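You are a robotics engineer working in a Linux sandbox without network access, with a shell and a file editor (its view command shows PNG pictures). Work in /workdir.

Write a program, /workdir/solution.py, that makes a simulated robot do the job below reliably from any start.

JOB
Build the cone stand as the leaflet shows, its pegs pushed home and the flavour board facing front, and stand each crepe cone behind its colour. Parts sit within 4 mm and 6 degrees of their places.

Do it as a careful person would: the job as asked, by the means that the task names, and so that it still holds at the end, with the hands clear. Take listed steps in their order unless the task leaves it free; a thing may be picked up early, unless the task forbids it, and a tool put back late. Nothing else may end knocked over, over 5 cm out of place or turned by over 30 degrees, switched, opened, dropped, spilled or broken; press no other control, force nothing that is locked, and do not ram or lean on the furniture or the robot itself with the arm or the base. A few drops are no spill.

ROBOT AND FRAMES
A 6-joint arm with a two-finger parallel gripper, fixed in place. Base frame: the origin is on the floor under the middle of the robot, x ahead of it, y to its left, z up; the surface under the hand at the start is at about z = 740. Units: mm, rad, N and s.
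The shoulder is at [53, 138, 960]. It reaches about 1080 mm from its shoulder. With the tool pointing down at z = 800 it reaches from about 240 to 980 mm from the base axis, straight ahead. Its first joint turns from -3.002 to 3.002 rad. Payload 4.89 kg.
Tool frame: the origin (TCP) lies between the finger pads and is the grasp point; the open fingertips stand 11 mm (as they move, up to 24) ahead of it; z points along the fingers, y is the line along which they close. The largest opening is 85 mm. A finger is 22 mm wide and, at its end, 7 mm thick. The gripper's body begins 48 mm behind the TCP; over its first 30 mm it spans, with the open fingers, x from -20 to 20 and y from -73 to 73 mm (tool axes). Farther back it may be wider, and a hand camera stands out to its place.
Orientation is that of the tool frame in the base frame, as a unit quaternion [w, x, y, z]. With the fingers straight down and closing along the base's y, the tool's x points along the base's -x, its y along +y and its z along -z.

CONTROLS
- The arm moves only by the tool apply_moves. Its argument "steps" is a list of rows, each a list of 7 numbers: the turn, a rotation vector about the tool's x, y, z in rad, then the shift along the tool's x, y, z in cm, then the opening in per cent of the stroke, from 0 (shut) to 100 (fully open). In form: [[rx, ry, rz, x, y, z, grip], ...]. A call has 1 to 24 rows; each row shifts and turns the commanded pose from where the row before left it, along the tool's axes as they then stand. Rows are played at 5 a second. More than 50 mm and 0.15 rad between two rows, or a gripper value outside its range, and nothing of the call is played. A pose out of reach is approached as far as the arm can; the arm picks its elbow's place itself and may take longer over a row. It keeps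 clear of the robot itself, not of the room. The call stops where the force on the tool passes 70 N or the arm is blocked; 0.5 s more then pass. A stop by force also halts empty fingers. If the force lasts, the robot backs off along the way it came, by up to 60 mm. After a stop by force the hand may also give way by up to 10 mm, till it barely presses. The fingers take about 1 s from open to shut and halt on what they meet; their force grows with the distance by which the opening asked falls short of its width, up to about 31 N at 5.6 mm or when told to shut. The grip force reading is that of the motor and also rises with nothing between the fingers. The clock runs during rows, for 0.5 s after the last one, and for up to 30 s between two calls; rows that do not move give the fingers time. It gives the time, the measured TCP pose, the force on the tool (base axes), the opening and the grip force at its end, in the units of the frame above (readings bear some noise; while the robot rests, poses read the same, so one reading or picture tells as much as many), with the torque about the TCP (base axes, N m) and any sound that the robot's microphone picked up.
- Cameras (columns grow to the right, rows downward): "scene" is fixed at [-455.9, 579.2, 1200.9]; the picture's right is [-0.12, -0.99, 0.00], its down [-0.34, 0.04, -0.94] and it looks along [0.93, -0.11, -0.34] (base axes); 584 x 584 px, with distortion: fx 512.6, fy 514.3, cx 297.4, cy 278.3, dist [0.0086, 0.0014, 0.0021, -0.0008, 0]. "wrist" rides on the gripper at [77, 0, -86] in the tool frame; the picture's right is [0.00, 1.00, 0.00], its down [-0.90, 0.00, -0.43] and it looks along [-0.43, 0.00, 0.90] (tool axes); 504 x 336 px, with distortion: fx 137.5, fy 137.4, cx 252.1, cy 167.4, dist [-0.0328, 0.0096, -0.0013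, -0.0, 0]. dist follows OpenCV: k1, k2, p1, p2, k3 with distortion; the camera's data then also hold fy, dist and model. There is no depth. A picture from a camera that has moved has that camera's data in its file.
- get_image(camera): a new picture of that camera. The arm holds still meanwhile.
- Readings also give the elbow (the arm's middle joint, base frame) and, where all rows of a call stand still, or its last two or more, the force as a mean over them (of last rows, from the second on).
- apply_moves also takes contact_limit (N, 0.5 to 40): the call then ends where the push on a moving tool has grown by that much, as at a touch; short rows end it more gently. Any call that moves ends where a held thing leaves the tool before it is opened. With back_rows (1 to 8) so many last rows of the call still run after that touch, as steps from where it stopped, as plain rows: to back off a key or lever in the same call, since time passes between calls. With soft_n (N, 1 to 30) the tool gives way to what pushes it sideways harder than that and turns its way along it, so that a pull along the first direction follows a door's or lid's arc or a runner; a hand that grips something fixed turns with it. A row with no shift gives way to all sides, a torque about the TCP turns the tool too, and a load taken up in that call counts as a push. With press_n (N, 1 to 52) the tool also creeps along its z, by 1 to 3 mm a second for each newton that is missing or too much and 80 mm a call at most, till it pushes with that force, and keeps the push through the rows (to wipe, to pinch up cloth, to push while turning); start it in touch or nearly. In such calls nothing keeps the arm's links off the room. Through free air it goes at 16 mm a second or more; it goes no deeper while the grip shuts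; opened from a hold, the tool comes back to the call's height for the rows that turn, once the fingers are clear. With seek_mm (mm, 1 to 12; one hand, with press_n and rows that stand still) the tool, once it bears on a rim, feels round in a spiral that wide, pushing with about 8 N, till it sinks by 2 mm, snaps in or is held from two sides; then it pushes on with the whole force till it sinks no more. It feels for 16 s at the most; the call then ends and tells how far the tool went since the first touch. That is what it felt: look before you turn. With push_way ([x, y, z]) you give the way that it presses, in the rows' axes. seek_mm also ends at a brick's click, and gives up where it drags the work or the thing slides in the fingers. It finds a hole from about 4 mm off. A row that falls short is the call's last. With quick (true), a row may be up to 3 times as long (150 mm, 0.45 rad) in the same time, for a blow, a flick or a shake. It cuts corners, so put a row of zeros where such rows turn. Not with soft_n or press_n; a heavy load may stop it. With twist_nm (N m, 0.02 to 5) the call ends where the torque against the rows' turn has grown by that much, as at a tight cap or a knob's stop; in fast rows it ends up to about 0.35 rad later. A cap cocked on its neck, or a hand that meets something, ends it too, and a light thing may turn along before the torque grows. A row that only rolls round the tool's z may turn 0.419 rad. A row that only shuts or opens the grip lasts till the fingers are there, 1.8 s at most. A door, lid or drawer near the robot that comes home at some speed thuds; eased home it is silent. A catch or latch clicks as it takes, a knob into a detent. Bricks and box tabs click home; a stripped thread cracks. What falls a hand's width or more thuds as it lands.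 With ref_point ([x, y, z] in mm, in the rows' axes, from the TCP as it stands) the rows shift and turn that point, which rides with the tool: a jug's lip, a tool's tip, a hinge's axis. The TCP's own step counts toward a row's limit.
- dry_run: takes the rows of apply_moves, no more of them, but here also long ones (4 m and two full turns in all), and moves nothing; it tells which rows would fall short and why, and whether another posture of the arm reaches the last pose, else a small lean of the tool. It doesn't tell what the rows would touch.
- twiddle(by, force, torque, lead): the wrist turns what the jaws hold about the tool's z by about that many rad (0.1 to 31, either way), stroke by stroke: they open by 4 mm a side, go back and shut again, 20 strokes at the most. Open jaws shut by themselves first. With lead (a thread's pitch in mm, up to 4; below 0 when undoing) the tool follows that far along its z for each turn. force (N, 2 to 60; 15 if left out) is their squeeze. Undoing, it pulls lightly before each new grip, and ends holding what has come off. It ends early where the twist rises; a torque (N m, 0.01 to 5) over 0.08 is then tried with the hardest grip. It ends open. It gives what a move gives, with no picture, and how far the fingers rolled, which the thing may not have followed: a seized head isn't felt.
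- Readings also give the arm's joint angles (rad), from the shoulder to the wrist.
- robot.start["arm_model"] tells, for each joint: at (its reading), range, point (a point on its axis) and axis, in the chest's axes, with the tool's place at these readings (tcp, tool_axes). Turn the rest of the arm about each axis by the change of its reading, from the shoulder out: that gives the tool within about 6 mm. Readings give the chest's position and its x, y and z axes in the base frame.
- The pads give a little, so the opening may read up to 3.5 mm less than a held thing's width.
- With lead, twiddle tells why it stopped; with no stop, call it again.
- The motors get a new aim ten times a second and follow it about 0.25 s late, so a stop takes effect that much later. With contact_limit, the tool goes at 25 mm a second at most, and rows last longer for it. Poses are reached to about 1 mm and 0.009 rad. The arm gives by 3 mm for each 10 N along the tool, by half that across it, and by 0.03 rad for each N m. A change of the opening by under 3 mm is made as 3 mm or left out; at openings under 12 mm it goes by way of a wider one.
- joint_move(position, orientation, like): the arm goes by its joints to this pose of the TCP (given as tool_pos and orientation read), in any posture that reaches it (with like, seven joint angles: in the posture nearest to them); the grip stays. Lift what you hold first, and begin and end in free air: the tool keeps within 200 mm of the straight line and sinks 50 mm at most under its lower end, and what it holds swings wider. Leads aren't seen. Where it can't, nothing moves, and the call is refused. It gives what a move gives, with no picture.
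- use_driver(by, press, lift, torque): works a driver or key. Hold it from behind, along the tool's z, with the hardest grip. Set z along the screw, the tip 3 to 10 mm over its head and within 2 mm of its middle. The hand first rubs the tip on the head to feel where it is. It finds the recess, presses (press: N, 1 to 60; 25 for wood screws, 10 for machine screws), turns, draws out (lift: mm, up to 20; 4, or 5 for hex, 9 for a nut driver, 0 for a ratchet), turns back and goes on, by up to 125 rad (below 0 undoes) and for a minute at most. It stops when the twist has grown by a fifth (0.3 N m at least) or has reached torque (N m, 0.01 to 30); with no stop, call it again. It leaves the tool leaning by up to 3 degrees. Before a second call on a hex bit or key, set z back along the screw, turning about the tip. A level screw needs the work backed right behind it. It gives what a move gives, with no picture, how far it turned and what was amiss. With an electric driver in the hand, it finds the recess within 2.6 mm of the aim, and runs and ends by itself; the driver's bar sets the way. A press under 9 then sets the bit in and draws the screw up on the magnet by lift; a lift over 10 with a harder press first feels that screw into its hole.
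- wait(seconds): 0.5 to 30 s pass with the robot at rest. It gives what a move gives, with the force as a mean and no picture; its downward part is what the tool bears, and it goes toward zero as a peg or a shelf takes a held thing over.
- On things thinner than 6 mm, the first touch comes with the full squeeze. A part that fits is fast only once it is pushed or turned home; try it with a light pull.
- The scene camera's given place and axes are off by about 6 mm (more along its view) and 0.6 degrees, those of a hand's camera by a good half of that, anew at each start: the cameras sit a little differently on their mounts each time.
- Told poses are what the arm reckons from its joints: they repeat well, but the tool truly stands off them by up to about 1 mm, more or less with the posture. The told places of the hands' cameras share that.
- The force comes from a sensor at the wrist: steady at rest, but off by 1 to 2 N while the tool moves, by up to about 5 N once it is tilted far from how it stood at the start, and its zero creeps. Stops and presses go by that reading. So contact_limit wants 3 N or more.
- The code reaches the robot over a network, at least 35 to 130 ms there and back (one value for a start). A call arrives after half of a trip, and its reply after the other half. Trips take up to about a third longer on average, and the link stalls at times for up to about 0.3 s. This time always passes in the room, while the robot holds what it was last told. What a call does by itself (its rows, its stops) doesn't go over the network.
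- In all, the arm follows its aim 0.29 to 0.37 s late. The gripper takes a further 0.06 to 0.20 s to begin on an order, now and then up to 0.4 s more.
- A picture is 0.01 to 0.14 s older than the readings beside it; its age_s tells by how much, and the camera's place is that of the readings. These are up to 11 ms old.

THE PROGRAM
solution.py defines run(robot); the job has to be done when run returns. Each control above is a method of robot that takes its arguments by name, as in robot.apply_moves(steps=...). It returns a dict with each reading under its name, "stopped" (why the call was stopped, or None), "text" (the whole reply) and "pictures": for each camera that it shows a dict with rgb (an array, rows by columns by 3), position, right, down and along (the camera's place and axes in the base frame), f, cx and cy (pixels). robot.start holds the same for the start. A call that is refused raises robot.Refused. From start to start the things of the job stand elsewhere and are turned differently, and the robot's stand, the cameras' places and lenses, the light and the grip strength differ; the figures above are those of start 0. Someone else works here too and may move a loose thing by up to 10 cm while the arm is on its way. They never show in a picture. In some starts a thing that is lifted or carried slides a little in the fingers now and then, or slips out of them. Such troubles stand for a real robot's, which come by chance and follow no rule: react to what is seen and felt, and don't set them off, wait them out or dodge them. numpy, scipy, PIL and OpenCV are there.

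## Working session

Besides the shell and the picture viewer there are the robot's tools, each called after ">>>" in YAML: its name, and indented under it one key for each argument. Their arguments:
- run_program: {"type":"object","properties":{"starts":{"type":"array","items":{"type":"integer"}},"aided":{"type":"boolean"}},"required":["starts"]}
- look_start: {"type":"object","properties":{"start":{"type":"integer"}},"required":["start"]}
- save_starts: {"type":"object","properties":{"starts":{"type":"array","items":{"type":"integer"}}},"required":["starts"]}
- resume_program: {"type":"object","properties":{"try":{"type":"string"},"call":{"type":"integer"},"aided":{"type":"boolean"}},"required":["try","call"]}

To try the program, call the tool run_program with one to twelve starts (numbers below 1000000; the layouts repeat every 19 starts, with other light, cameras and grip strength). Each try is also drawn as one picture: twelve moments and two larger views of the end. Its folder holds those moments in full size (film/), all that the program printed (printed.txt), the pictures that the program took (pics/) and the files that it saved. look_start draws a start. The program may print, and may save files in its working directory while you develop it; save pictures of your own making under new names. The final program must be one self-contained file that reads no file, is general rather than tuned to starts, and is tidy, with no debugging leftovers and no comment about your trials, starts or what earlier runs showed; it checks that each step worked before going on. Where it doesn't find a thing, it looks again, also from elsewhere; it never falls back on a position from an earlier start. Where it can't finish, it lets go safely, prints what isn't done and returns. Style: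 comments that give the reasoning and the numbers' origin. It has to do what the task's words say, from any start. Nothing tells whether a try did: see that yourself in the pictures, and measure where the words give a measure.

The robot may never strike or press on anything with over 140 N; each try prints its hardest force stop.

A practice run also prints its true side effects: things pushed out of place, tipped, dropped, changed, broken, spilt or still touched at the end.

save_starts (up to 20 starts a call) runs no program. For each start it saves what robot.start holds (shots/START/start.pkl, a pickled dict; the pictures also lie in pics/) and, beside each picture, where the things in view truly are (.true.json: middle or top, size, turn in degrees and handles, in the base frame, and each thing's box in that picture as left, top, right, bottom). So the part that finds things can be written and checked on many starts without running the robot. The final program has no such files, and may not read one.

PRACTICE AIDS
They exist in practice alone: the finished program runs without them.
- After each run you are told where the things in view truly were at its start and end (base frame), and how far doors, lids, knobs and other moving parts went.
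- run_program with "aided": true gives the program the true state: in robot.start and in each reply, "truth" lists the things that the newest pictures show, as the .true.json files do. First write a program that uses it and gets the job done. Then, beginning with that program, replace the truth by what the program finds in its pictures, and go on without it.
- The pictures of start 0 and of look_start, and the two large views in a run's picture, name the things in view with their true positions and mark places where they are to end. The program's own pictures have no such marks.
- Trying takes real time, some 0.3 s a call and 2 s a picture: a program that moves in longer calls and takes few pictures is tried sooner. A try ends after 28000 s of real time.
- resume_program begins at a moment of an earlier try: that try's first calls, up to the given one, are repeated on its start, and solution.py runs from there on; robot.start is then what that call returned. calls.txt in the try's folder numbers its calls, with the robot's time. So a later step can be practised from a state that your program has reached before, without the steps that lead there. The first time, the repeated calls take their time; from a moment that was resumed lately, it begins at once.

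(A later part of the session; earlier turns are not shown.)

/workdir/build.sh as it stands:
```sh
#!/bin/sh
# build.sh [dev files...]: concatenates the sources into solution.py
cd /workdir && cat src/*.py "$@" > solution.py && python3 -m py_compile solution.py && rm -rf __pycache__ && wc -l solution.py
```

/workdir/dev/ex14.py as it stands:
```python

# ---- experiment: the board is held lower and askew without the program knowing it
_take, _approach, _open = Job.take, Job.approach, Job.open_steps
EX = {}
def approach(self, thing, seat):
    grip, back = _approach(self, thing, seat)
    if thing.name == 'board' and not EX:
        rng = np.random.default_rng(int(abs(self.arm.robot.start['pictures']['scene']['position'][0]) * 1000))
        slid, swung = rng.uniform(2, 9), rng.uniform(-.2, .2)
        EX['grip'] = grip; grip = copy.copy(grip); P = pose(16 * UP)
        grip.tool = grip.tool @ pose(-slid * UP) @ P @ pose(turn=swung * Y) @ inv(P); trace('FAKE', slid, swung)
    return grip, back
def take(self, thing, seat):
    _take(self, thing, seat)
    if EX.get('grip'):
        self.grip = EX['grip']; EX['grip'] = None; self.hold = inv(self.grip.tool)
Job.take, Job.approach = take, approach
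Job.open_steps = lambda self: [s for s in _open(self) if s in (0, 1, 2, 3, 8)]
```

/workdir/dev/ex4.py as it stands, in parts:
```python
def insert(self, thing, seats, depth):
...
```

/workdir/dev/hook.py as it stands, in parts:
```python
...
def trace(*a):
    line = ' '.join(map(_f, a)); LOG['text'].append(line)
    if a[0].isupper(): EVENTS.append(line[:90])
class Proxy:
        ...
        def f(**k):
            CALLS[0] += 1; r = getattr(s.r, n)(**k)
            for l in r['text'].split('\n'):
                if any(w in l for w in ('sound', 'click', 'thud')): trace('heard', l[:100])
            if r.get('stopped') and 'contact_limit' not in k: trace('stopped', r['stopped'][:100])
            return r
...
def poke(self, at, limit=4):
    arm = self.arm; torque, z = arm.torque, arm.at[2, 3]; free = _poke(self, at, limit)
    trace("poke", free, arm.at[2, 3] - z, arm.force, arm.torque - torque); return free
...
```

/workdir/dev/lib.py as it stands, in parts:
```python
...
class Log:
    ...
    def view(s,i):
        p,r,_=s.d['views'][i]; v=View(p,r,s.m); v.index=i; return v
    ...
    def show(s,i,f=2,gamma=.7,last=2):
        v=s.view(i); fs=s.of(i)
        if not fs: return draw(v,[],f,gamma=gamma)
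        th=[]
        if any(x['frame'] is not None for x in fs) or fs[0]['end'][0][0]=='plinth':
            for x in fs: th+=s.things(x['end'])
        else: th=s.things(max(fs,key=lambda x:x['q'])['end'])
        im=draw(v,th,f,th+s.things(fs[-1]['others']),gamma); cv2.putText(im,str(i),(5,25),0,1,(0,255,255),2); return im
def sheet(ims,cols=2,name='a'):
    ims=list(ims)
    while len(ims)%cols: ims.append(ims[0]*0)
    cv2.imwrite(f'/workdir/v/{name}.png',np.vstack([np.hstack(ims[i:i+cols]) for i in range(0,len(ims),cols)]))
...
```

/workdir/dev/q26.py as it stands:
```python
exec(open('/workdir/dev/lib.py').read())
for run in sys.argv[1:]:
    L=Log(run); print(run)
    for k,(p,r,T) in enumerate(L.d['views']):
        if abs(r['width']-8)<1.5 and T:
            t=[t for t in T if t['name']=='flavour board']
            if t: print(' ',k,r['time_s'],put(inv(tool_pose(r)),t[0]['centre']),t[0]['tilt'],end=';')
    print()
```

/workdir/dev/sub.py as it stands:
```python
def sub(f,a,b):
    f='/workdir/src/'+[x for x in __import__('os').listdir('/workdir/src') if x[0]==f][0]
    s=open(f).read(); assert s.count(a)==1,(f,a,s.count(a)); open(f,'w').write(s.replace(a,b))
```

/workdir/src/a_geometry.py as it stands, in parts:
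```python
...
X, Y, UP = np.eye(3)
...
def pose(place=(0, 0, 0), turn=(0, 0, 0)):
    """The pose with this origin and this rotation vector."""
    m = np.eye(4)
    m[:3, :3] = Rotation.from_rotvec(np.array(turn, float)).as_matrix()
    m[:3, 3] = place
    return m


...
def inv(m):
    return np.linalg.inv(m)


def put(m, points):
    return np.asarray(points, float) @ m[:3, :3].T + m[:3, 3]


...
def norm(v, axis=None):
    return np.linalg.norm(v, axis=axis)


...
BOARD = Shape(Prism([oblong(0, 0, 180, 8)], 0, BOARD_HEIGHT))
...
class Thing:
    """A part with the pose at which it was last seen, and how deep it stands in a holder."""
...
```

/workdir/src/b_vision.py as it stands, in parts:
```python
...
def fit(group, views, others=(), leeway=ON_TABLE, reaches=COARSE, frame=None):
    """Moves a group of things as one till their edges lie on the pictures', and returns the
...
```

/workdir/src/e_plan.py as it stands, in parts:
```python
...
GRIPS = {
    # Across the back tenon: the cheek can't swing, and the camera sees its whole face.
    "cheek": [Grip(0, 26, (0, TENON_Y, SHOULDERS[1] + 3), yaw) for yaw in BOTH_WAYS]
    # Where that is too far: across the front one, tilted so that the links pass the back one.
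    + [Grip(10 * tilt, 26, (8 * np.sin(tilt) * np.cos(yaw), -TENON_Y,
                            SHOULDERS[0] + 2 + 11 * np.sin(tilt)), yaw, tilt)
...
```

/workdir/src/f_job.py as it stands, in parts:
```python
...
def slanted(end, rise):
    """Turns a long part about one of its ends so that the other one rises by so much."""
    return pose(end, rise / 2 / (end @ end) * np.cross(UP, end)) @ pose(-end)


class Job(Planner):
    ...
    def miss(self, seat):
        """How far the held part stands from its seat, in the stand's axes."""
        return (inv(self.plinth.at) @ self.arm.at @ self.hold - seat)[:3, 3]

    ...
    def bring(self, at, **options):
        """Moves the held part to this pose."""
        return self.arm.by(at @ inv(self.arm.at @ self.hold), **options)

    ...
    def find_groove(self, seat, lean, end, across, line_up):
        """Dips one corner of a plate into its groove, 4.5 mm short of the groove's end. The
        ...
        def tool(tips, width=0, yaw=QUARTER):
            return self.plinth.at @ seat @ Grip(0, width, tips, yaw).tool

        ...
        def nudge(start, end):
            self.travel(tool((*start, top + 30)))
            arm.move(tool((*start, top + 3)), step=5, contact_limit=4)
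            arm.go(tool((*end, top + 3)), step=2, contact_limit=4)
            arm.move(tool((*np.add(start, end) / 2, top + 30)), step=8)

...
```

```bash
cd /workdir && sed -n '/BOARD HIGH/,$p' runs/049_start11/trace.txt | cut -c1-260 | head -34; grep -B8 "BOARD HIGH" runs/049_start11/trace.txt | cut -c1-200; cat > dev/q27.py <<'E'
exec(open('/workdir/dev/lib.py').read())
for run in sys.argv[1:]:
    L=Log(run); out=[]
    for k,(p,r,T) in enumerate(L.d['views']):
        t=[t for t in T or [] if t['name']=='flavour board']
        if abs(r['width']-8)<1.5 and t and t[0]['tilt']<=1 and abs(r['tool_pos'][2]-846)<6:
            v=L.view(k); q=put(inv(v.tool),t[0]['centre'])
            if abs(q[2]-38)>2: continue
            at=v.tool@inv([g for g in GRIPS['board'][:8] if abs(inv(g.tool)[0,3]+25)<1][0].tool)
            tr=[Thing('board',BOARD,at@pose(x*X)) for x in np.arange(-12,13,3)]
            sc=[fit([b],[v],(),(2,.4,0,0,0,0),(3,2,1.5)) for b in tr]; b=tr[np.argmax(sc)]
            out.append('%.1f/%.1f(%.2f)'%((inv(v.tool)@b.at)[0,3],q[0],max(sc)))
    print(run,*out[:12])
E
python3 dev/q27.py 049_start305 049_start3 049_start0 049_start303 049_start11 049_start17 048_start300 048_start301 048_start302 048_start307
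```

```text
BOARD HIGH 1.57 14.97
UNBUILD board
TROUBLE board a move was cut short (stopped in row 6: the force on the tool changed by as much as was asked; the commanded pose now lies on the row's line, as far along as the tool got) [598.7 443.3 844.8]
== point 6 board call 351 t 634.40
searching board [520.6 517.9 792.9]
#71 #72 #73 #74 stand 0.79 [0.6 1.8 -0.5] -0.004
locate board [90.5 75.0 536.9 519.6 786.8 0.1 0.2 1.0] [90.4 75.1 536.9 519.5 786.8 -0.1 -0.2 1.0] [87.9 71.4 528.7 511.1 786.4 -0.1 0.2 1.0]
#75 #76 #77 #78 stand 0.67 [-0.110 0.224 -0.338] 0.001
locate board [86.2 68.7 536.6 518.6 786.9 -0.1 -0.2 1.0] [86.1 68.8 536.6 518.7 787.0 0.1 0.2 1.0] [86.1 68.7 536.6 518.6 787.0 0.1 0.2 1.0]
patches [0.440 0.439 0.428] [-0.033 0.006 0.047]
patches [0.9 0.5 0.5] [-0.1 -1.0 -0.1]
patches [0.4 0.5 0.8] [-0.0 -1.1 -0.0]
patches [0.426 0.437 0.438] [-0.011 0.006 -0.009]
found [536.6 518.6 786.9] [-0.1 0.2 -1.0] truth (532.00 515.00 787.00) 6
plan board inf None None 96
TROUBLE board no grip on the board is within reach [570.5 502.2 921.4]
== point 7 board call 375 t 718.30
searching board [536.6 518.6 786.9]
#79 #80 #81 #82 stand 0.78 [0.193 -0.165 0.302] -0.002
locate board [94.4 73.8 535.2 518.0 786.7 0.1 0.1 1.0] [94.5 73.7 535.3 517.9 786.6 -0.1 -0.1 1.0] [89.6 74.3 529.9 512.8 786.6 -0.1 0.1 1.0]
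#83 #84 #85 #86 stand 0.70 [-0.2 0.6 -0.3] -0.001
locate board [91.2 75.8 538.4 522.7 787.3 -0.1 -0.3 0.9] [92.5 71.2 534.6 518.7 785.9 0.1 0.1 1.0] [92.4 71.1 534.6 518.7 785.9 0.1 0.1 1.0]
found [538.4 522.7 787.3] [-0.1 -0.3 0.9] truth (532.00 515.00 787.00) 6
plan board 26.81 4.00 [0.1 -0.3 -0.9] 0
#87 spot board 0.63 [-1.0 0.8 0.0]
short [0.6 -1.8 -8.1] [0.011 -0.004 0.006] (np.float64(0.5983958417383826), np.float64(-1.8308390268997645), np.float64(264.29083922211134)) [0.6 0.6 0.0 1.7 2.7 1.6 -1.8] bow: [250.1, 138.0, 1314.1] joints allow a turn about the tool's z of: [4.887, -1.222] c
TROUBLE board a move was cut short (None) [575.7 510.2 871.1]
short [-0.7 1.1 9.0] [-0.011 0.006 -0.000] (np.float64(0.5963117164637428), np.float64(-1.8269806611435304), np.float64(253.45990195537127)) [0.6 0.5 0.0 1.6 2.5 1.6 -1.8] 587, -1.824] elbow: [212.0, 111.9, 1341.1] joints allow a turn about the tool's z of: [4
== point 8 board call 404 t 792.10
plan board 27.00 4.00 [0.1 -0.3 -0.9] 0
#88 spot board 0.65 [-0.039 0.307 0.000]
short [1.2 -1.5 -7.8] [0.014 -0.002 -0.001] (np.float64(0.5994851537965014), np.float64(-1.8273700584517951), np.float64(264.15330030889186)) [0.6 0.6 0.0 1.7 2.7 1.6 -1.8] bow: [249.8, 137.9, 1314.0] joints allow a turn about the tool's z of: [4.887, -1.222] 
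TROUBLE board a move was cut short (None) [575.8 510.0 870.7]
== point 9 board call 409 t 800.90
#69 stand 0.65 [0.5 -0.6 -0.1] 0.001
centred [-0.095 -0.443 0.472] [-0.000 -0.001 -0.000]
poke True -8.60 [0.0 0.4 3.0] [0.000 -0.170 0.020]
wall [0.4 0.1 19.9] [-0.8 0.9 3.8] [-0.060 -0.040 0.050]
poke False -2.60 [-1.7 0.9 1.7] [-0.090 0.070 0.040]
in [1.7 0.0 15.8] [-1.7 0.9 1.7] [-0.150 0.030 0.090]
#70 stand 0.83 [-1.8 -1.1 -0.2] 0.006
board top 1.57 14.97
BOARD HIGH 1.57 14.97
049_start305 -22.5/-21.9(0.96)
049_start3 -22.6/-22.9(0.88) -18.3/-18.9(0.88) -17.6/-18.3(0.89) -18.3/-18.0(0.87) -17.2/-17.0(0.89) -17.2/-17.4(0.88)
049_start0 -20.1/-18.5(0.99) -20.3/-19.1(0.97) -20.2/-19.1(0.97)
049_start303 -28.8/-28.0(0.87) -30.9/-29.3(0.97) -31.7/-30.1(1.00)
049_start11 -27.5/-19.0(0.82) -20.7/-19.4(0.92) -27.3/-16.4(0.78) -15.5/-14.6(0.77) -33.5/-13.0(0.80) -19.4/-9.0(0.76)
049_start17 -28.0/-25.0(0.92) -26.8/-24.7(0.97)
048_start300 -26.9/-25.8(0.82) -26.0/-25.0(0.93)
048_start301 -25.6/-24.4(1.00)
048_start302 -30.4/-28.1(0.91) -28.0/-27.0(0.98) -29.3/-26.6(0.95)
048_start307 -24.3/-22.8(0.87) -24.5/-23.3(0.98)
```

```bash
cd /workdir && cat > dev/e51.py <<'E'
from sub import sub
sub('f','''    def find_groove(self, seat, lean, end, across, line_up):
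        """Dips one corner of a plate into its groove, 4.5 mm short of the groove's end. The
        groove is 1.2 mm wider than the plate, so tries 0.8 mm apart can't step over it.
        Returns the pose in which the plate's foot is level with the rim."""''','''    def find_groove(self, seat, lean, end, short, across, line_up):
        """Dips one corner of a plate into its groove, so far short of the groove's end. The
        groove is 1.2 mm wider than the plate, so tries 0.8 mm apart can't step over it.
        Returns the pose in which the plate's foot is level with the rim."""''')
sub('f','rim @ pose(5 * UP - 4.5 * end / norm(end))','rim @ pose(5 * UP - short * end / norm(end))')
sub('f','self.find_groove(seat, 0 * X, 70 * Y, X,','self.find_groove(seat, 0 * X, 70 * Y, 4.5, X,')
sub('f','''        """Leaning, the board goes 4.5 mm into its groove, where it stands by itself."""
''','''        """Leaning, the board goes 4.5 mm into its groove, where it stands by itself. A swing may
        have shifted it lengthwise by 10 mm, so the groove's end is felt for."""
''')
sub('f','''LEAN, end, Y, line_up)
        self.bring(rim @ pose(end / 150 - 4.5 * UP) @ slanted(end, 13), step=2)
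        trace("wall", self.miss(seat), self.arm.force, self.arm.torque)
        self.poke(rim @ pose(end / 110 - 4.5 * UP), 6)
''','''LEAN, end, 14, Y, line_up)
        self.bring(rim @ pose(end / 9 - 4.5 * UP) @ slanted(end, 13), step=1.05, contact_limit=3)
        along = (put(inv(rim) @ self.arm.at @ self.hold, end) - end)[0]
        trace("wall", along * np.sign(end[0]), self.miss(seat), self.arm.force, self.arm.torque)
        self.poke(rim @ pose(along * X + end / 300 - 4.5 * UP), 6)
''')
sub('f','nudge((side * 110, -9), (side * 96.5, -9))','nudge((side * 122, -9), (side * 96.5, -9))')
sub('f','"board": ((0, -4, 7), (6, 8, 10), .3)}','"board": ((0, -2, 7), (25, 12, 9), .4)}')
E
cd dev && python3 e51.py; cd ..; sed -i 's/rng.uniform(2, 9), rng.uniform(-.2, .2)/rng.uniform(2, 9), rng.uniform(-.2, .2) * SIGN/' dev/ex14.py; echo "SIGN = 1" >> dev/ex14.py; ./build.sh dev/hook.py dev/ex14.py
```

```text
2457 solution.py
```

>>> run_program:
  starts: [0,3,303,11,302,304]
  aided: true

```text
start 0: the program ran to its end; ended at 401 s after 224 calls; force stops 0; side effects: none; picture: runs/050_start0/film.png
truly, at the start (base frame, mm): stand plinth middle [595.0, 458.0, 753.0], turned 132.0 degrees; stand cheek middle [383.0, 641.0, 825.0], turned -38.0 degrees; stand cheek middle [427.0, 607.0, 825.0], turned -38.0 degrees; cone shelf middle [290.0, 471.0, 746.0], turned -49.0 degrees; locking peg middle [198.0, 717.0, 748.0], turned -76.0 degrees; locking peg middle [729.0, 14.0, 748.0], turned -155.0 degrees; red crepe cone middle [841.0, 290.0, 814.0], turned -45.0 degrees; yellow crepe cone middle [840.0, 184.0, 814.0], turned -45.0 degrees; brown crepe cone middle [735.0, 289.0, 814.0], turned -45.0 degrees; cone shelf middle [583.0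, 216.0, 746.0], turned -30.0 degrees; locking peg middle [285.0, 656.0, 748.0], turned 143.0 degrees; locking peg middle [750.0, 83.0, 748.0], turned -59.0 degrees; red crepe cone middle [894.0, 238.0, 814.0], turned -45.0 degrees; yellow crepe cone middle [788.0, 236.0, 814.0], turned -45.0 degrees; brown crepe cone middle [789.0, 342.0, 814.0], turned -45.0 degrees; flavour board middle [342.0, 795.0, 773.0], turned 68.0 degrees
truly, at the end (base frame, mm): stand plinth middle [595.0, 458.0, 753.0], turned 132.0 degrees; stand cheek middle [662.0, 367.0, 829.0], turned 132.0 degrees; stand cheek middle [513.0, 534.0, 829.0], turned 132.0 degrees; cone shelf middle [560.0, 426.0, 886.0], turned -48.0 degrees; locking peg middle [198.0, 717.0, 748.0], turned -76.0 degrees; locking peg middle [729.0, 14.0, 748.0], turned -155.0 degrees; red crepe cone middle [841.0, 290.0, 814.0], turned -45.0 degrees; yellow crepe cone middle [840.0, 184.0, 814.0], turned -45.0 degrees; brown crepe cone middle [735.0, 289.0, 814.0], turned -45.0 degrees; cone shelf middle [615.0, 475.0, 846.0], turned -48.0 degrees; locking peg middle [285.0, 656.0, 748.0], turned 143.0 degrees; locking peg middle [750.0, 83.0, 748.0], turned -59.0 degrees; red crepe cone middle [894.0, 238.0, 814.0], turned -45.0 degrees; yellow crepe cone middle [788.0, 236.0, 814.0], turned -45.0 degrees; brown crepe cone middle [789.0, 342.0, 814.0], turned -45.0 degrees; flavour board middle [652.0, 508.0, 777.0], turned 132.0 degrees
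The stand is built and filled.
built 5 cpu 71 seen 15 worst shelf 1.5 cheek 1.2 board 1.0 peg 333.2 cone 298.3 tilt 0 bbbbbb FAKE 7.14 -0.16

start 3: the program ran to its end; ended at 428 s after 217 calls; force stops 0; side effects: none; picture: runs/050_start3/film.png
truly, at the start (base frame, mm): stand plinth middle [517.0, 368.0, 753.0], turned 131.0 degrees; stand cheek middle [333.0, 558.0, 825.0], turned -47.0 degrees; stand cheek middle [371.0, 517.0, 825.0], turned -47.0 degrees; cone shelf middle [307.0, 361.0, 746.0], turned -43.0 degrees; locking peg middle [85.0, 541.0, 748.0], turned -69.0 degrees; locking peg middle [570.0, 6.0, 748.0], turned -23.0 degrees; red crepe cone middle [819.0, 180.0, 814.0], turned -48.0 degrees; yellow crepe cone middle [813.0, 74.0, 814.0], turned -48.0 degrees; brown crepe cone middle [713.0, 183.0, 814.0], turned -48.0 degrees; cone shelf middle [537.0, 129.0, 746.0], turned -43.0 degrees; locking peg middle [193.0, 523.0, 748.0], turned 135.0 degrees; locking peg middle [681.0, 93.0, 748.0], turned -17.0 degrees; red crepe cone middle [869.0, 126.0, 814.0], turned -48.0 degrees; yellow crepe cone middle [763.0, 129.0, 814.0], turned -48.0 degrees; brown crepe cone middle [769.0, 235.0, 814.0], turned -48.0 degrees; flavour board middle [342.0, 703.0, 773.0], turned 19.0 degrees
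truly, at the end (base frame, mm): stand plinth middle [517.0, 368.0, 753.0], turned 131.0 degrees; stand cheek middle [583.0, 277.0, 829.0], turned 131.0 degrees; stand cheek middle [436.0, 446.0, 829.0], turned 131.0 degrees; cone shelf middle [538.0, 386.0, 846.0], turned -49.0 degrees; locking peg middle [85.0, 541.0, 748.0], turned -69.0 degrees; locking peg middle [570.0, 6.0, 748.0], turned -23.0 degrees; red crepe cone middle [819.0, 180.0, 814.0], turned -48.0 degrees; yellow crepe cone middle [813.0, 74.0, 814.0], turned -48.0 degrees; brown crepe cone middle [713.0, 183.0, 814.0], turned -48.0 degrees; cone shelf middle [481.0, 337.0, 886.0], turned -49.0 degrees; locking peg middle [193.0, 523.0, 748.0], turned 135.0 degrees; locking peg middle [681.0, 93.0, 748.0], turned -17.0 degrees; red crepe cone middle [869.0, 126.0, 814.0], turned -48.0 degrees; yellow crepe cone middle [763.0, 129.0, 814.0], turned -48.0 degrees; brown crepe cone middle [769.0, 235.0, 814.0], turned -48.0 degrees; grooved block middle [352.0, 538.0, 750.0], turned -47.0 degrees
The stand is built and filled.
built 5 cpu 97 seen 15 worst shelf 0.7 cheek 0.1 board 1.1 peg 296.3 cone 351.4 tilt 0 bbbbbb FAKE 5.70 -0.19

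start 303: the program ran to its end; ended at 568 s after 267 calls; force stops 0; side effects: none; picture: runs/050_start303/film.png
truly, at the start (base frame, mm): stand plinth middle [531.0, 461.0, 753.0], turned -50.0 degrees; stand cheek middle [313.0, 622.0, 825.0], turned -32.0 degrees; stand cheek middle [360.0, 592.0, 825.0], turned -32.0 degrees; cone shelf middle [326.0, 419.0, 746.0], turned -48.0 degrees; locking peg middle [103.0, 647.0, 748.0], turned 20.0 degrees; locking peg middle [732.0, 53.0, 748.0], turned -73.0 degrees; red crepe cone middle [798.0, 276.0, 814.0], turned -34.0 degrees; yellow crepe cone middle [817.0, 171.0, 814.0], turned -34.0 degrees; brown crepe cone middle [694.0, 254.0, 814.0], turned -34.0 degrees; cone shelf middle [536.0, 190.0, 746.0], turned -41.0 degrees; locking peg middle [195.0, 711.0, 748.0], turned -141.0 degrees; locking peg middle [684.0, 173.0, 748.0], turned 136.0 degrees; red crepe cone middle [859.0, 234.0, 814.0], turned -34.0 degrees; yellow crepe cone middle [756.0, 212.0, 814.0], turned -34.0 degrees; brown crepe cone middle [736.0, 317.0, 814.0], turned -34.0 degrees; flavour board middle [330.0, 788.0, 773.0], turned 77.0 degrees
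truly, at the end (base frame, mm): stand plinth middle [531.0, 461.0, 753.0], turned -50.0 degrees; stand cheek middle [468.0, 554.0, 829.0], turned -50.0 degrees; stand cheek middle [611.0, 382.0, 829.0], turned -50.0 degrees; cone shelf middle [511.0, 444.0, 846.0], turned 130.0 degrees; locking peg middle [103.0, 647.0, 748.0], turned 20.0 degrees; locking peg middle [732.0, 53.0, 748.0], turned -73.0 degrees; red crepe cone middle [798.0, 276.0, 814.0], turned -34.0 degrees; yellow crepe cone middle [817.0, 171.0, 814.0], turned -34.0 degrees; brown crepe cone middle [694.0, 254.0, 814.0], turned -34.0 degrees; cone shelf middle [568.0, 492.0, 886.0], turned 130.0 degrees; locking peg middle [195.0, 711.0, 748.0], turned -141.0 degrees; locking peg middle [684.0, 173.0, 748.0], turned 136.0 degrees; red crepe cone middle [859.0, 234.0, 814.0], turned -34.0 degrees; yellow crepe cone middle [756.0, 212.0, 814.0], turned -34.0 degrees; brown crepe cone middle [736.0, 317.0, 814.0], turned -34.0 degrees; flavour board middle [473.0, 413.0, 777.0], turned -50.0 degrees
The stand is built and filled.
built 5 cpu 125 seen 15 worst shelf 1.2 cheek 0.8 board 9.0 peg 360.3 cone 324.8 tilt 6 bbbbbb DROPPED shelf the part slipped out of the fingers [536.6 189.0 791.3]|FAKE 4.92 0.15|BOARD HIGH 2.42 14.72

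start 11: the program ran to its end; ended at 497 s after 254 calls; force stops 0; side effects: none; picture: runs/050_start11/film.png
truly, at the start (base frame, mm): stand plinth middle [575.0, 579.0, 753.0], turned -42.0 degrees; stand cheek middle [381.0, 744.0, 825.0], turned -55.0 degrees; stand cheek middle [413.0, 698.0, 825.0], turned -55.0 degrees; cone shelf middle [333.0, 513.0, 746.0], turned -48.0 degrees; locking peg middle [151.0, 769.0, 748.0], turned 75.0 degrees; locking peg middle [773.0, 136.0, 748.0], turned -17.0 degrees; red crepe cone middle [784.0, 378.0, 814.0], turned -46.0 degrees; yellow crepe cone middle [781.0, 272.0, 814.0], turned -46.0 degrees; brown crepe cone middle [678.0, 378.0, 814.0], turned -46.0 degrees; cone shelf middle [583.0, 292.0, 746.0], turned -50.0 degrees; locking peg middle [164.0, 670.0, 748.0], turned 150.0 degrees; locking peg middle [871.0, 234.0, 748.0], turned -30.0 degrees; red crepe cone middle [836.0, 325.0, 814.0], turned -46.0 degrees; yellow crepe cone middle [730.0, 325.0, 814.0], turned -46.0 degrees; brown crepe cone middle [733.0, 431.0, 814.0], turned -46.0 degrees; flavour board middle [331.0, 839.0, 773.0], turned 17.0 degrees
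truly, at the end (base frame, mm): stand plinth middle [575.0, 579.0, 753.0], turned -42.0 degrees; stand cheek middle [499.0, 662.0, 829.0], turned -42.0 degrees; stand cheek middle [664.0, 511.0, 829.0], turned -42.0 degrees; cone shelf middle [557.0, 560.0, 846.0], turned 138.0 degrees; locking peg middle [151.0, 769.0, 748.0], turned 75.0 degrees; locking peg middle [773.0, 136.0, 748.0], turned -17.0 degrees; red crepe cone middle [784.0, 378.0, 814.0], turned -46.0 degrees; yellow crepe cone middle [781.0, 272.0, 814.0], turned -46.0 degrees; brown crepe cone middle [678.0, 378.0, 814.0], turned -46.0 degrees; cone shelf middle [607.0, 615.0, 886.0], turned 137.0 degrees; locking peg middle [164.0, 670.0, 748.0], turned 150.0 degrees; locking peg middle [871.0, 234.0, 748.0], turned -30.0 degrees; red crepe cone middle [836.0, 325.0, 814.0], turned -46.0 degrees; yellow crepe cone middle [730.0, 325.0, 814.0], turned -46.0 degrees; brown crepe cone middle [733.0, 431.0, 814.0], turned -46.0 degrees; flavour board middle [523.0, 523.0, 777.0], turned -42.0 degrees
The stand is built and filled.
built 5 cpu 126 seen 15 worst shelf 1.2 cheek 1.0 board 1.2 peg 437.1 cone 297.6 tilt 0 bbbbbb FAKE 3.84 -0.18

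start 302: the program ran to its end; ended at 473 s after 275 calls; force stops 0; side effects: none; picture: runs/050_start302/film.png
truly, at the start (base frame, mm): stand plinth middle [610.0, 559.0, 753.0], turned -55.0 degrees; stand cheek middle [436.0, 783.0, 825.0], turned -32.0 degrees; stand cheek middle [483.0, 754.0, 825.0], turned -32.0 degrees; cone shelf middle [341.0, 573.0, 746.0], turned 143.0 degrees; locking peg middle [212.0, 700.0, 748.0], turned -166.0 degrees; locking peg middle [722.0, 277.0, 748.0], turned -36.0 degrees; red crepe cone middle [863.0, 389.0, 814.0], turned -37.0 degrees; yellow crepe cone middle [877.0, 284.0, 814.0], turned -37.0 degrees; brown crepe cone middle [759.0, 372.0, 814.0], turned -37.0 degrees; cone shelf middle [598.0, 314.0, 746.0], turned -45.0 degrees; locking peg middle [209.0, 779.0, 748.0], turned 163.0 degrees; locking peg middle [744.0, 184.0, 748.0], turned -78.0 degrees; red crepe cone middle [923.0, 345.0, 814.0], turned -37.0 degrees; yellow crepe cone middle [818.0, 328.0, 814.0], turned -37.0 degrees; brown crepe cone middle [804.0, 433.0, 814.0], turned -37.0 degrees; flavour board middle [318.0, 848.0, 773.0], turned 65.0 degrees
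truly, at the end (base frame, mm): stand plinth middle [610.0, 559.0, 753.0], turned -55.0 degrees; stand cheek middle [554.0, 656.0, 829.0], turned -55.0 degrees; stand cheek middle [682.0, 472.0, 829.0], turned -55.0 degrees; cone shelf middle [649.0, 585.0, 886.0], turned -55.0 degrees; locking peg middle [212.0, 700.0, 748.0], turned -166.0 degrees; locking peg middle [722.0, 277.0, 748.0], turned -36.0 degrees; red crepe cone middle [863.0, 389.0, 814.0], turned -37.0 degrees; yellow crepe cone middle [877.0, 284.0, 814.0], turned -37.0 degrees; brown crepe cone middle [759.0, 372.0, 814.0], turned -37.0 degrees; cone shelf middle [589.0, 543.0, 846.0], turned 125.0 degrees; locking peg middle [209.0, 779.0, 748.0], turned 163.0 degrees; locking peg middle [744.0, 184.0, 748.0], turned -78.0 degrees; red crepe cone middle [923.0, 345.0, 814.0], turned -37.0 degrees; yellow crepe cone middle [818.0, 328.0, 814.0], turned -37.0 degrees; brown crepe cone middle [804.0, 433.0, 814.0], turned -37.0 degrees; flavour board middle [548.0, 515.0, 777.0], turned -55.0 degrees
The stand is built and filled.
built 5 cpu 67 seen 15 worst shelf 1.2 cheek 1.1 board 16.2 peg 401.5 cone 306.1 tilt 12 bbbbbb FAKE 7.88 -0.076|BOARD HIGH 2.90 15.30

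start 304: the program ran to its end; ended at 414 s after 208 calls; force stops 0; side effects: none; picture: runs/050_start304/film.png
truly, at the start (base frame, mm): stand plinth middle [595.0, 458.0, 753.0], turned 132.0 degrees; stand cheek middle [383.0, 641.0, 825.0], turned -38.0 degrees; stand cheek middle [427.0, 607.0, 825.0], turned -38.0 degrees; cone shelf middle [290.0, 471.0, 746.0], turned -49.0 degrees; locking peg middle [198.0, 717.0, 748.0], turned -76.0 degrees; locking peg middle [729.0, 13.0, 748.0], turned -155.0 degrees; red crepe cone middle [841.0, 290.0, 814.0], turned -45.0 degrees; yellow crepe cone middle [840.0, 184.0, 814.0], turned -45.0 degrees; brown crepe cone middle [735.0, 289.0, 814.0], turned -45.0 degrees; cone shelf middle [583.0, 216.0, 746.0], turned -30.0 degrees; locking peg middle [285.0, 656.0, 748.0], turned 143.0 degrees; locking peg middle [750.0, 82.0, 748.0], turned -59.0 degrees; red crepe cone middle [894.0, 238.0, 814.0], turned -45.0 degrees; yellow crepe cone middle [788.0, 236.0, 814.0], turned -45.0 degrees; brown crepe cone middle [789.0, 342.0, 814.0], turned -45.0 degrees; flavour board middle [342.0, 795.0, 773.0], turned 68.0 degrees
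truly, at the end (base frame, mm): stand plinth middle [595.0, 458.0, 753.0], turned 132.0 degrees; stand cheek middle [662.0, 367.0, 829.0], turned 132.0 degrees; stand cheek middle [512.0, 534.0, 829.0], turned 132.0 degrees; cone shelf middle [559.0, 426.0, 886.0], turned -48.0 degrees; locking peg middle [198.0, 717.0, 748.0], turned -76.0 degrees; locking peg middle [729.0, 13.0, 748.0], turned -155.0 degrees; red crepe cone middle [841.0, 290.0, 814.0], turned -45.0 degrees; yellow crepe cone middle [840.0, 184.0, 814.0], turned -45.0 degrees; brown crepe cone middle [735.0, 289.0, 814.0], turned -45.0 degrees; cone shelf middle [615.0, 476.0, 846.0], turned -48.0 degrees; locking peg middle [285.0, 656.0, 748.0], turned 143.0 degrees; locking peg middle [750.0, 82.0, 748.0], turned -59.0 degrees; red crepe cone middle [894.0, 238.0, 814.0], turned -45.0 degrees; yellow crepe cone middle [788.0, 236.0, 814.0], turned -45.0 degrees; brown crepe cone middle [789.0, 342.0, 814.0], turned -45.0 degrees; flavour board middle [651.0, 509.0, 777.0], turned 132.0 degrees
The stand is built and filled.
built 5 cpu 94 seen 15 worst shelf 1.2 cheek 1.2 board 0.5 peg 334.1 cone 298.3 tilt 0 bbbbbb FAKE 3.17 -0.010
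```

```bash
cd /workdir && for s in 0 3 303 11 302 304; do echo "=== $s"; sed -n '/FAKE/,$p' runs/050_start$s/trace.txt | grep -v stand | cut -c1-130 | tail -n +4| head -14; done; python3 dev/q26.py 050_start0 050_start3 050_start303 050_start11 050_start302 050_start304 2>&1 | cut -c1-420
```

```text
=== 0
felt [-0.7 -1.6 7.8] [0.0 0.4 1.0] [0.040 -0.060 0.000]
centred [-0.143 -0.011 -0.004] [-0.002 -0.005 0.002]
poke True -9.30 [-0.3 0.7 -0.1] [0.090 0.010 -0.010]
wall -6.47 [6.1 -1.2 21.0] [-1.4 2.1 0.2] [-0.090 -0.130 0.070]
poke True -5.40 [-0.1 2.9 -0.4] [0.160 -0.020 0.100]
in [5.6 0.6 13.2] [-0.1 2.9 -0.4] [0.070 -0.150 0.170]
board top -0.32 -0.62
== point 5 end call 224 t 401.20
=== 3
felt [-0.0 -1.0 4.3] [0.7 -0.7 1.3] [0.020 0.040 0.020]
centred [0.2 0.7 -0.6] [0.001 0.005 -0.001]
poke True -8.80 [-0.3 -1.3 -0.3] [-0.080 0.000 -0.060]
wall -2.69 [2.4 0.0 20.8] [-0.4 0.4 -1.1] [0.050 0.110 -0.030]
poke True -5.40 [-0.1 -0.8 -0.3] [0.130 -0.010 -0.320]
in [2.2 0.1 13.2] [-0.1 -0.8 -0.3] [0.180 0.100 -0.350]
board top -0.95 -1.05
== point 5 end call 217 t 427.80
=== 303
felt [-0.1 0.3 3.4] [0.6 -1.1 0.8] [0.180 0.000 0.000]
centred [-0.030 0.426 0.198] [0.002 0.004 0.002]
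poke True -9.40 [-2.5 -1.8 -0.3] [-0.220 0.210 0.150]
wall 1.55 [-1.8 -1.3 19.1] [-0.6 -0.5 -1.8] [0.190 0.090 0.080]
poke False -1.20 [-1.8 -2.5 -0.2] [-0.140 0.020 0.060]
in [-1.2 -0.7 16.5] [-1.8 -2.5 -0.2] [0.050 0.110 0.140]
board top 2.42 14.72
BOARD HIGH 2.42 14.72
board top -0.88 -0.68
== point 6 end call 267 t 567.70
=== 11
felt [-0.5 0.7 2.7] [1.2 0.4 1.4] [0.080 0.140 0.010]
centred [0.045 -0.042 0.454] [0.001 0.005 0.000]
poke False -8.00 [-0.3 -0.8 -0.7] [-0.080 0.040 0.060]
felt [0.5 -0.1 0.4] [1.1 -0.2 1.0] [0.100 0.100 0.030]
centred [0.162 0.049 0.428] [-0.001 0.002 -0.007]
poke False -7.30 [1.0 -0.4 0.0] [0.050 0.060 0.020]
centred [-0.4 0.2 -0.8] [0.003 0.000 0.001]
poke True -9.10 [-1.1 -1.0 0.4] [-0.090 -0.020 0.070]
wall -5.34 [5.0 -1.4 20.8] [1.4 -0.7 0.2] [0.000 0.160 0.010]
poke True -4.50 [1.0 -2.6 0.7] [-0.040 -0.150 -0.010]
in [5.0 -0.7 13.8] [1.0 -2.6 0.7] [-0.040 0.010 0.000]
board top -0.36 -0.063
== point 5 end call 254 t 496.70
=== 302
felt [-0.2 -0.0 8.0] [0.3 0.8 1.5] [-0.180 -0.070 0.040]
centred [0.135 -0.404 -0.198] [-0.003 -0.002 0.004]
poke False -4.60 [-0.2 0.2 2.1] [0.050 0.120 0.000]
felt [-0.7 0.5 -0.2] [-0.5 0.3 0.7] [-0.010 -0.080 0.030]
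centred [0.075 0.396 0.233] [0.002 -0.004 0.001]
poke True -9.40 [0.2 0.6 2.0] [0.100 -0.140 -0.040]
wall -7.77 [7.4 0.5 20.8] [0.9 0.9 0.1] [-0.050 -0.060 -0.010]
poke False -2.90 [1.4 0.4 1.2] [-0.030 -0.080 0.050]
in [8.0 1.0 16.0] [1.4 0.4 1.2] [-0.080 -0.140 0.040]
board top 2.90 15.30
BOARD HIGH 2.90 15.30
board top -0.30 -0.30
== point 5 end call 275 t 472.70
=== 304
felt [0.1 -0.9 3.0] [0.6 1.0 2.1] [-0.150 0.010 0.020]
centred [0.141 0.114 -0.065] [0.002 -0.000 0.005]
poke True -10.00 [0.3 0.8 1.0] [-0.030 0.060 0.000]
wall 0.38 [-0.7 -1.3 20.4] [-0.8 1.7 0.1] [-0.070 0.060 0.000]
poke True -4.10 [0.4 2.8 0.1] [0.120 0.020 0.070]
in [-1.2 0.1 14.0] [0.4 2.8 0.1] [0.050 0.080 0.070]
board top -0.22 -0.22
== point 5 end call 208 t 414.00
050_start0
  47 326.0 [-19.41  -0.9   48.62] 1;  48 333.2 [-18.05   0.35  48.82] 9;  49 335.4 [-17.24   0.16  48.24] 9;  50 348.7 [-17.36  -0.68  36.41] 0;  51 350.6 [-18.13   0.07  36.79] 0;
050_start3
  45 345.9 [-20.2   -0.21  47.7 ] 0;  46 354.3 [-19.33   0.44  48.16] 11;  47 356.1 [-19.2    0.29  48.16] 11;  48 369.7 [-21.79  -0.06  37.96] 1;  49 371.8 [-21.07   0.18  38.06] 1;
050_start303
  59 455.1 [-27.42   0.02  38.1 ] 0;  60 465.3 [-27.43  -0.32  38.25] 9;  61 467.4 [-27.73  -0.43  38.75] 9;  62 481.5 [-27.76   0.32  38.18] 0;  63 483.5 [-27.73   0.16  37.72] 0;
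050_start11
  49 382.4 [-21.22  -0.54  45.63] 1;  50 388.4 [-20.65   0.    45.54] 10;  51 390.3 [-20.78  -0.43  45.74] 10;  52 404.2 [-20.95   0.09  37.04] 0;  53 406.1 [-20.91  -0.03  37.68] 0;  54 416.0 [-21.37  -0.68  37.63] 0;  55 417.8 [-21.51   0.07  37.69] 0;  56 431.5 [-20.86   0.19  36.34] 0;  57 433.2 [-21.19  -0.5   36.29] 0;
050_start302
  47 338.4 [-22.94   0.61  46.82] 0;  48 347.6 [-23.6    0.14  46.9 ] 4;  49 349.2 [-23.86  -0.06  46.91] 4;  50 362.3 [-20.39  -0.26  36.46] 0;  51 363.8 [-20.5   -0.46  36.16] 0;  52 379.2 [-20.23  -0.39  36.88] 0;  53 381.0 [-20.71   0.09  36.88] 0;  54 394.9 [-19.89   0.32  36.32] 0;  55 396.5 [-19.8    0.02  36.62] 0;
050_start304
  45 331.4 [-25.51  -0.5   40.66] 0;  46 340.0 [-25.2    0.36  41.05] 1;  47 342.0 [-25.04  -0.71  40.05] 1;  48 356.4 [-24.17   0.32  36.63] 0;  49 358.3 [-24.31   0.08  36.99] 0;
```

```bash
cd /workdir && python3 - <<'E'
import sys; sys.path.insert(0,'dev')
from sub import sub
sub('f','along * X + end / 300 - 4.5 * UP','along * X + end / 100 - 4.5 * UP')
E
grep -B3 "no longer where" runs/048_*/trace.txt runs/049_start0/trace.txt | cut -c1-170 | sed 's/runs.0//; s/.trace.txt//' | head -60
```

```text
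48_start300-plan peg 8.69 0 [-0.0 0.0 -1.0] 0
48_start300-#57 spot peg 0.95 [1.6 0.2 0.0]
48_start300-#58 spot peg 0.10 [-6.0 -6.5 0.0]
48_start300:TROUBLE peg the peg is no longer where it was [178.1 674.6 788.2]
--
48_start301-plan peg 6.16 0 [-0.0 0.0 -1.0] 0
48_start301-#101 spot peg 0.96 [0.8 0.9 0.0]
48_start301-#102 spot peg 0.064 [1.2 2.3 0.0]
48_start301:TROUBLE peg the peg is no longer where it was [728.5 96.0 787.9]
--
48_start302-plan shelf 1.56 0.000 [-0.0 0.0 -1.0] 0
48_start302-#35 spot shelf 0.94 [0.7 -0.1 0.0]
48_start302-#36 spot shelf 0.18 [2.7 4.2 0.0]
48_start302:TROUBLE shelf the shelf is no longer where it was [340.1 573.3 776.5]
--
48_start304-plan shelf 1.56 0.000 [-0.0 0.0 -1.0] 0
48_start304-#31 spot shelf 0.94 [0.000 -0.466 0.000]
48_start304-#32 spot shelf 0.20 [4.4 4.3 0.0]
48_start304:TROUBLE shelf the shelf is no longer where it was [289.5 471.1 776.6]
--
48_start307-plan shelf 1.56 0.000 [-0.0 0.0 -1.0] 0
48_start307-#46 spot shelf 0.95 [-0.087 0.353 0.000]
48_start307-#47 spot shelf 0.57 [-8.1 1.3 0.0]
48_start307:TROUBLE shelf the shelf is no longer where it was [536.4 128.5 776.1]
--
48_start308-plan shelf 1.56 0.000 [-0.0 0.0 -1.0] 0
48_start308-#33 spot shelf 0.93 [0.7 0.1 0.0]
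48_start308-#34 spot shelf 0.12 [-0.063 0.445 0.000]
48_start308:TROUBLE shelf the shelf is no longer where it was [533.9 147.1 776.8]
--
49_start0-plan shelf 1.56 0.000 [-0.0 0.0 -1.0] 0
49_start0-#35 spot shelf 0.94 [-0.306 0.098 0.000]
49_start0-#36 spot shelf 0.20 [-0.7 -0.8 0.0]
49_start0:TROUBLE shelf the shelf is no longer where it was [290.0 471.1 776.6]
```

```bash
cd /workdir && cat > dev/q28.py <<'E'
exec(open('/workdir/dev/lib.py').read())
ims=[]
for run,i in (('048_start302',36),('048_start304',32),('048_start300',58),('048_start301',102)):
    L=Log(run); n='shelf' if i<50 else 'peg'
    for k in (i-1,i,i+1):
        p,r,T=L.d['views'][k]; print(run,k,r['time_s'],r['tool_pos'],[(t['centre'],t['yaw']) for t in T if n in t['name']])
    ims.append(L.show(i,1))
sheet(ims,2)
E
python3 dev/q28.py; grep -A4 "no longer where" runs/048_start30[0124]/trace.txt | cut -c1-200 | sed 's/runs.0//; s/.trace.txt//'
```

```text
048_start302 35 291.8 [338.8, 573.4, 846.8] [([341.0, 573.0, 746.0], 143.0), ([588.0, 543.0, 846.0], 125.0)]
048_start302 36 293.8 [340.1, 573.3, 776.5] [([381.0, 534.0, 746.0], 143.0), ([588.0, 543.0, 846.0], 125.0)]
048_start302 37 304.6 [330.2, 610.3, 1014.7] [([381.0, 534.0, 746.0], 143.0), ([588.0, 543.0, 846.0], 125.0)]
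048_start304 31 249.8 [290.1, 471.6, 846.8] [([290.0, 471.0, 746.0], -49.0), ([615.0, 476.0, 846.0], -48.0)]
048_start304 32 251.7 [289.5, 471.1, 776.6] [([290.0, 564.0, 746.0], -44.0), ([615.0, 476.0, 846.0], -48.0)]
048_start304 33 263.0 [281.7, 508.5, 1014.9] [([290.0, 564.0, 746.0], -44.0), ([615.0, 476.0, 846.0], -48.0)]
048_start300 57 510.5 [177.4, 675.9, 858.4] [([57.0, 608.0, 748.0], 111.0), ([516.0, 356.0, 861.0], -50.0), ([190.0, 667.0, 748.0], 151.0), ([660.0, 49.0, 748.0], -69.0)]
048_start300 58 512.4 [178.1, 674.6, 788.2] [([57.0, 608.0, 748.0], 111.0), ([516.0, 356.0, 861.0], -50.0), ([159.0, 741.0, 748.0], 129.0), ([660.0, 49.0, 748.0], -69.0)]
048_start300 59 524.2 [185.2, 703.0, 1013.4] [([57.0, 608.0, 748.0], 111.0), ([516.0, 356.0, 861.0], -50.0), ([159.0, 741.0, 748.0], 129.0), ([660.0, 49.0, 748.0], -69.0)]
048_start301 101 876.6 [727.6, 95.2, 858.3] [([154.0, 670.0, 748.0], -104.0), ([718.0, 108.0, 748.0], -44.0), ([533.0, 567.0, 860.0], 138.0), ([703.0, 412.0, 860.0], -42.0)]
048_start301 102 878.5 [728.5, 96.0, 787.9] [([154.0, 670.0, 748.0], -104.0), ([751.0, 42.0, 748.0], -44.0), ([533.0, 567.0, 860.0], 138.0), ([703.0, 412.0, 860.0], -42.0)]
048_start301 103 885.5 [736.1, 139.9, 1013.9] [([154.0, 670.0, 748.0], -104.0), ([751.0, 42.0, 748.0], -44.0), ([533.0, 567.0, 860.0], 138.0), ([703.0, 412.0, 860.0], -42.0)]
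48_start300:TROUBLE peg the peg is no longer where it was [178.1 674.6 788.2]
48_start300-== point 7 peg call 233 t 516.30
48_start300-searching peg [191.4 666.5 747.9]
48_start300-#59 #60 #61 #62 stand 0.87 [0.4 -2.4 -1.1] -0.006
48_start300-locate peg [95.6 72.1 159.7 739.9 747.9 0.0 0.0 1.0] [93.5 73.1 159.4 739.6 749.2 -0.0 -0.0 1.0] [86.8 72.6 152.4 749.0 758.1 -1.0 0.0 0.0]
--
48_start301:TROUBLE peg the peg is no longer where it was [728.5 96.0 787.9]
48_start301-== point 11 peg call 372 t 882.30
48_start301-searching peg [718.1 107.0 747.9]
48_start301-#103 #104 #105 #106 locate peg [94.4 82.5 749.9 41.8 747.9 0.0 0.0 1.0] [94.5 82.4 749.9 41.8 747.9 0.0 0.0 1.0] [91.0 83.1 749.7 42.4 749.7 -0.0 -0.0 1.0]
48_start301-#107 #108 #109 #110 stand 0.28 [-15.0 -1.1 -0.0] -0.009
--
48_start302:TROUBLE shelf the shelf is no longer where it was [340.1 573.3 776.5]
48_start302-== point 4 shelf call 161 t 297.10
48_start302-searching shelf [339.9 573.2 746.1]
48_start302-#37 #38 #39 #40 stand 0.90 [-0.5 1.1 -1.2] -0.000
48_start302-locate shelf [99.9 83.8 380.5 533.2 746.1 0.0 0.0 1.0] [99.9 83.8 380.5 533.2 746.1 0.0 0.0 1.0] [99.9 83.8 380.6 533.2 746.1 0.0 0.0 1.0]
--
48_start304:TROUBLE shelf the shelf is no longer where it was [289.5 471.1 776.6]
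48_start304-== point 4 shelf call 118 t 255.50
48_start304-searching shelf [289.6 471.4 746.0]
48_start304-#33 #34 #35 #36 stand 0.88 [-0.1 0.5 0.7] 0.000
48_start304-locate shelf [99.9 91.9 289.1 564.4 746.0 0.0 0.0 1.0] [99.9 91.9 289.1 564.4 746.0 0.0 0.0 1.0] [99.9 91.9 289.1 564.4 746.0 0.0 0.0 1.0]
```

```bash
cd /workdir && grep -B6 -A10 "^UNBUILD" runs/048_start30[47]/trace.txt | cut -c1-200 | sed 's/runs.0//; s/.trace.txt//' | head -80; grep -h "^sits\| sits" runs/048_*/trace.txt runs/042_*/trace.txt | awk '{for(i=1;i<=NF;i++) if($i=="sits") print $(i+1), $(i+2)}' | sort -n | head -24 | tr '\n' ';'
```

```text
48_start304-stand 0.88 [-0.419 -0.278 0.062] 0.001
48_start304-#120 held 0.92 [-0.077 0.137 0.026] [0.004 0.008 -0.004] [-1.0 0.2 11.9]
48_start304-poke True -24.30 [0.0 -0.2 2.4] [0.100 0.080 0.020]
48_start304-after [-0.9 1.0 0.6] [0.0 -0.2 2.4] [-0.030 -0.010 0.040]
48_start304-#121 stand 0.85 [0.165 0.055 -0.126] 0.000
48_start304-sits 0.77 0.92 [-5.9 0.5 -3.0] 0.067
48_start304:UNBUILD cone
48_start304-== point 15 cone call 532 t 1012.40
48_start304-searching cone [660.0 424.5 845.8]
48_start304-#122 #123 #124 #125 stand 0.83 [0.092 0.238 -0.387] -0.002
48_start304-locate cone [96.9 68.8 659.3 425.6 845.2 -0.0 0.0 1.0] [96.7 68.6 659.4 425.7 845.2 -0.0 0.0 1.0] [60.8 76.2 666.0 422.1 871.5 -0.3 -0.0 -1.0]
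48_start304-#126 #127 #128 #129 stand 0.81 [-0.030 0.229 -0.010] -0.000
48_start304-locate cone [99.0 69.5 659.8 426.0 845.7 -0.0 -0.0 1.0] [98.3 69.1 659.7 426.1 845.7 -0.0 -0.0 1.0] [68.9 73.3 560.0 423.0 808.5 -0.3 -0.0 1.0]
48_start304-found [659.8 426.0 845.7] [-0.0 -0.0 1.0] truth (660.00 424.00 846.00) 0
48_start304-#130 stand 0.82 [-0.0 -0.4 0.6] -0.000
48_start304-sits 0.96 0.95 [-0.2 -0.1 -1.2] 0.037
48_start304-== point 16 cone call 556 t 1072.80
--
48_start307-stand 0.87 [-0.006 -0.010 -0.172] -0.000
48_start307-#147 held 0.94 [0.243 0.280 -0.267] [0.008 0.005 0.007] [0.1 -0.1 -1.0]
48_start307-poke False -25.20 [0.4 -0.3 -0.7] [0.100 -0.010 -0.020]
48_start307-after [0.069 0.313 0.088] [0.4 -0.3 -0.7] [0.070 0.030 -0.020]
48_start307-#148 stand 0.84 [0.036 0.139 0.150] 0.001
48_start307-sits 0.80 0.92 [-4.4 1.2 -4.5] 0.021
48_start307:UNBUILD cone
48_start307-== point 17 cone call 619 t 1237.00
48_start307-searching cone [580.1 333.0 844.9]
48_start307-#149 #150 #151 #152 stand 0.83 [-0.422 0.165 -0.023] -0.003
48_start307-locate cone [94.0 69.1 580.7 333.6 844.7 -0.0 -0.0 1.0] [93.8 69.0 580.7 333.7 844.7 -0.0 0.0 1.0]
48_start307-#153 #154 #155 #156 stand 0.82 [0.152 -0.180 -0.089] 0.001
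48_start307-locate cone [95.6 70.2 581.2 333.5 845.1 -0.0 0.0 1.0] [94.7 70.3 581.0 333.9 845.2 -0.0 0.0 1.0]
48_start307-found [581.2 333.5 845.1] [-0.0 0.0 1.0] truth (581.00 334.00 846.00) 0
48_start307-#157 stand 0.84 [0.246 -0.204 0.416] 0.002
48_start307-sits 0.90 0.90 [-0.0 0.6 -1.3] 0.042
48_start307-== point 18 cone call 643 t 1296.40
0.69 0.81;0.69 0.86;0.71 0.79;0.71 0.90;0.72 0.92;0.73 0.76;0.74 0.76;0.74 0.77;0.74 0.83;0.74 0.86;0.74 0.91;0.75 0.73;0.75 0.76;0.75 0.94;0.76 0.95;0.77 0.80;0.77 0.92;0.78 0.87;0.78 1.01;0.79 0.79;0.79 0.80;0.79 0.81;0.79 0.82;0.79 0.89;
```

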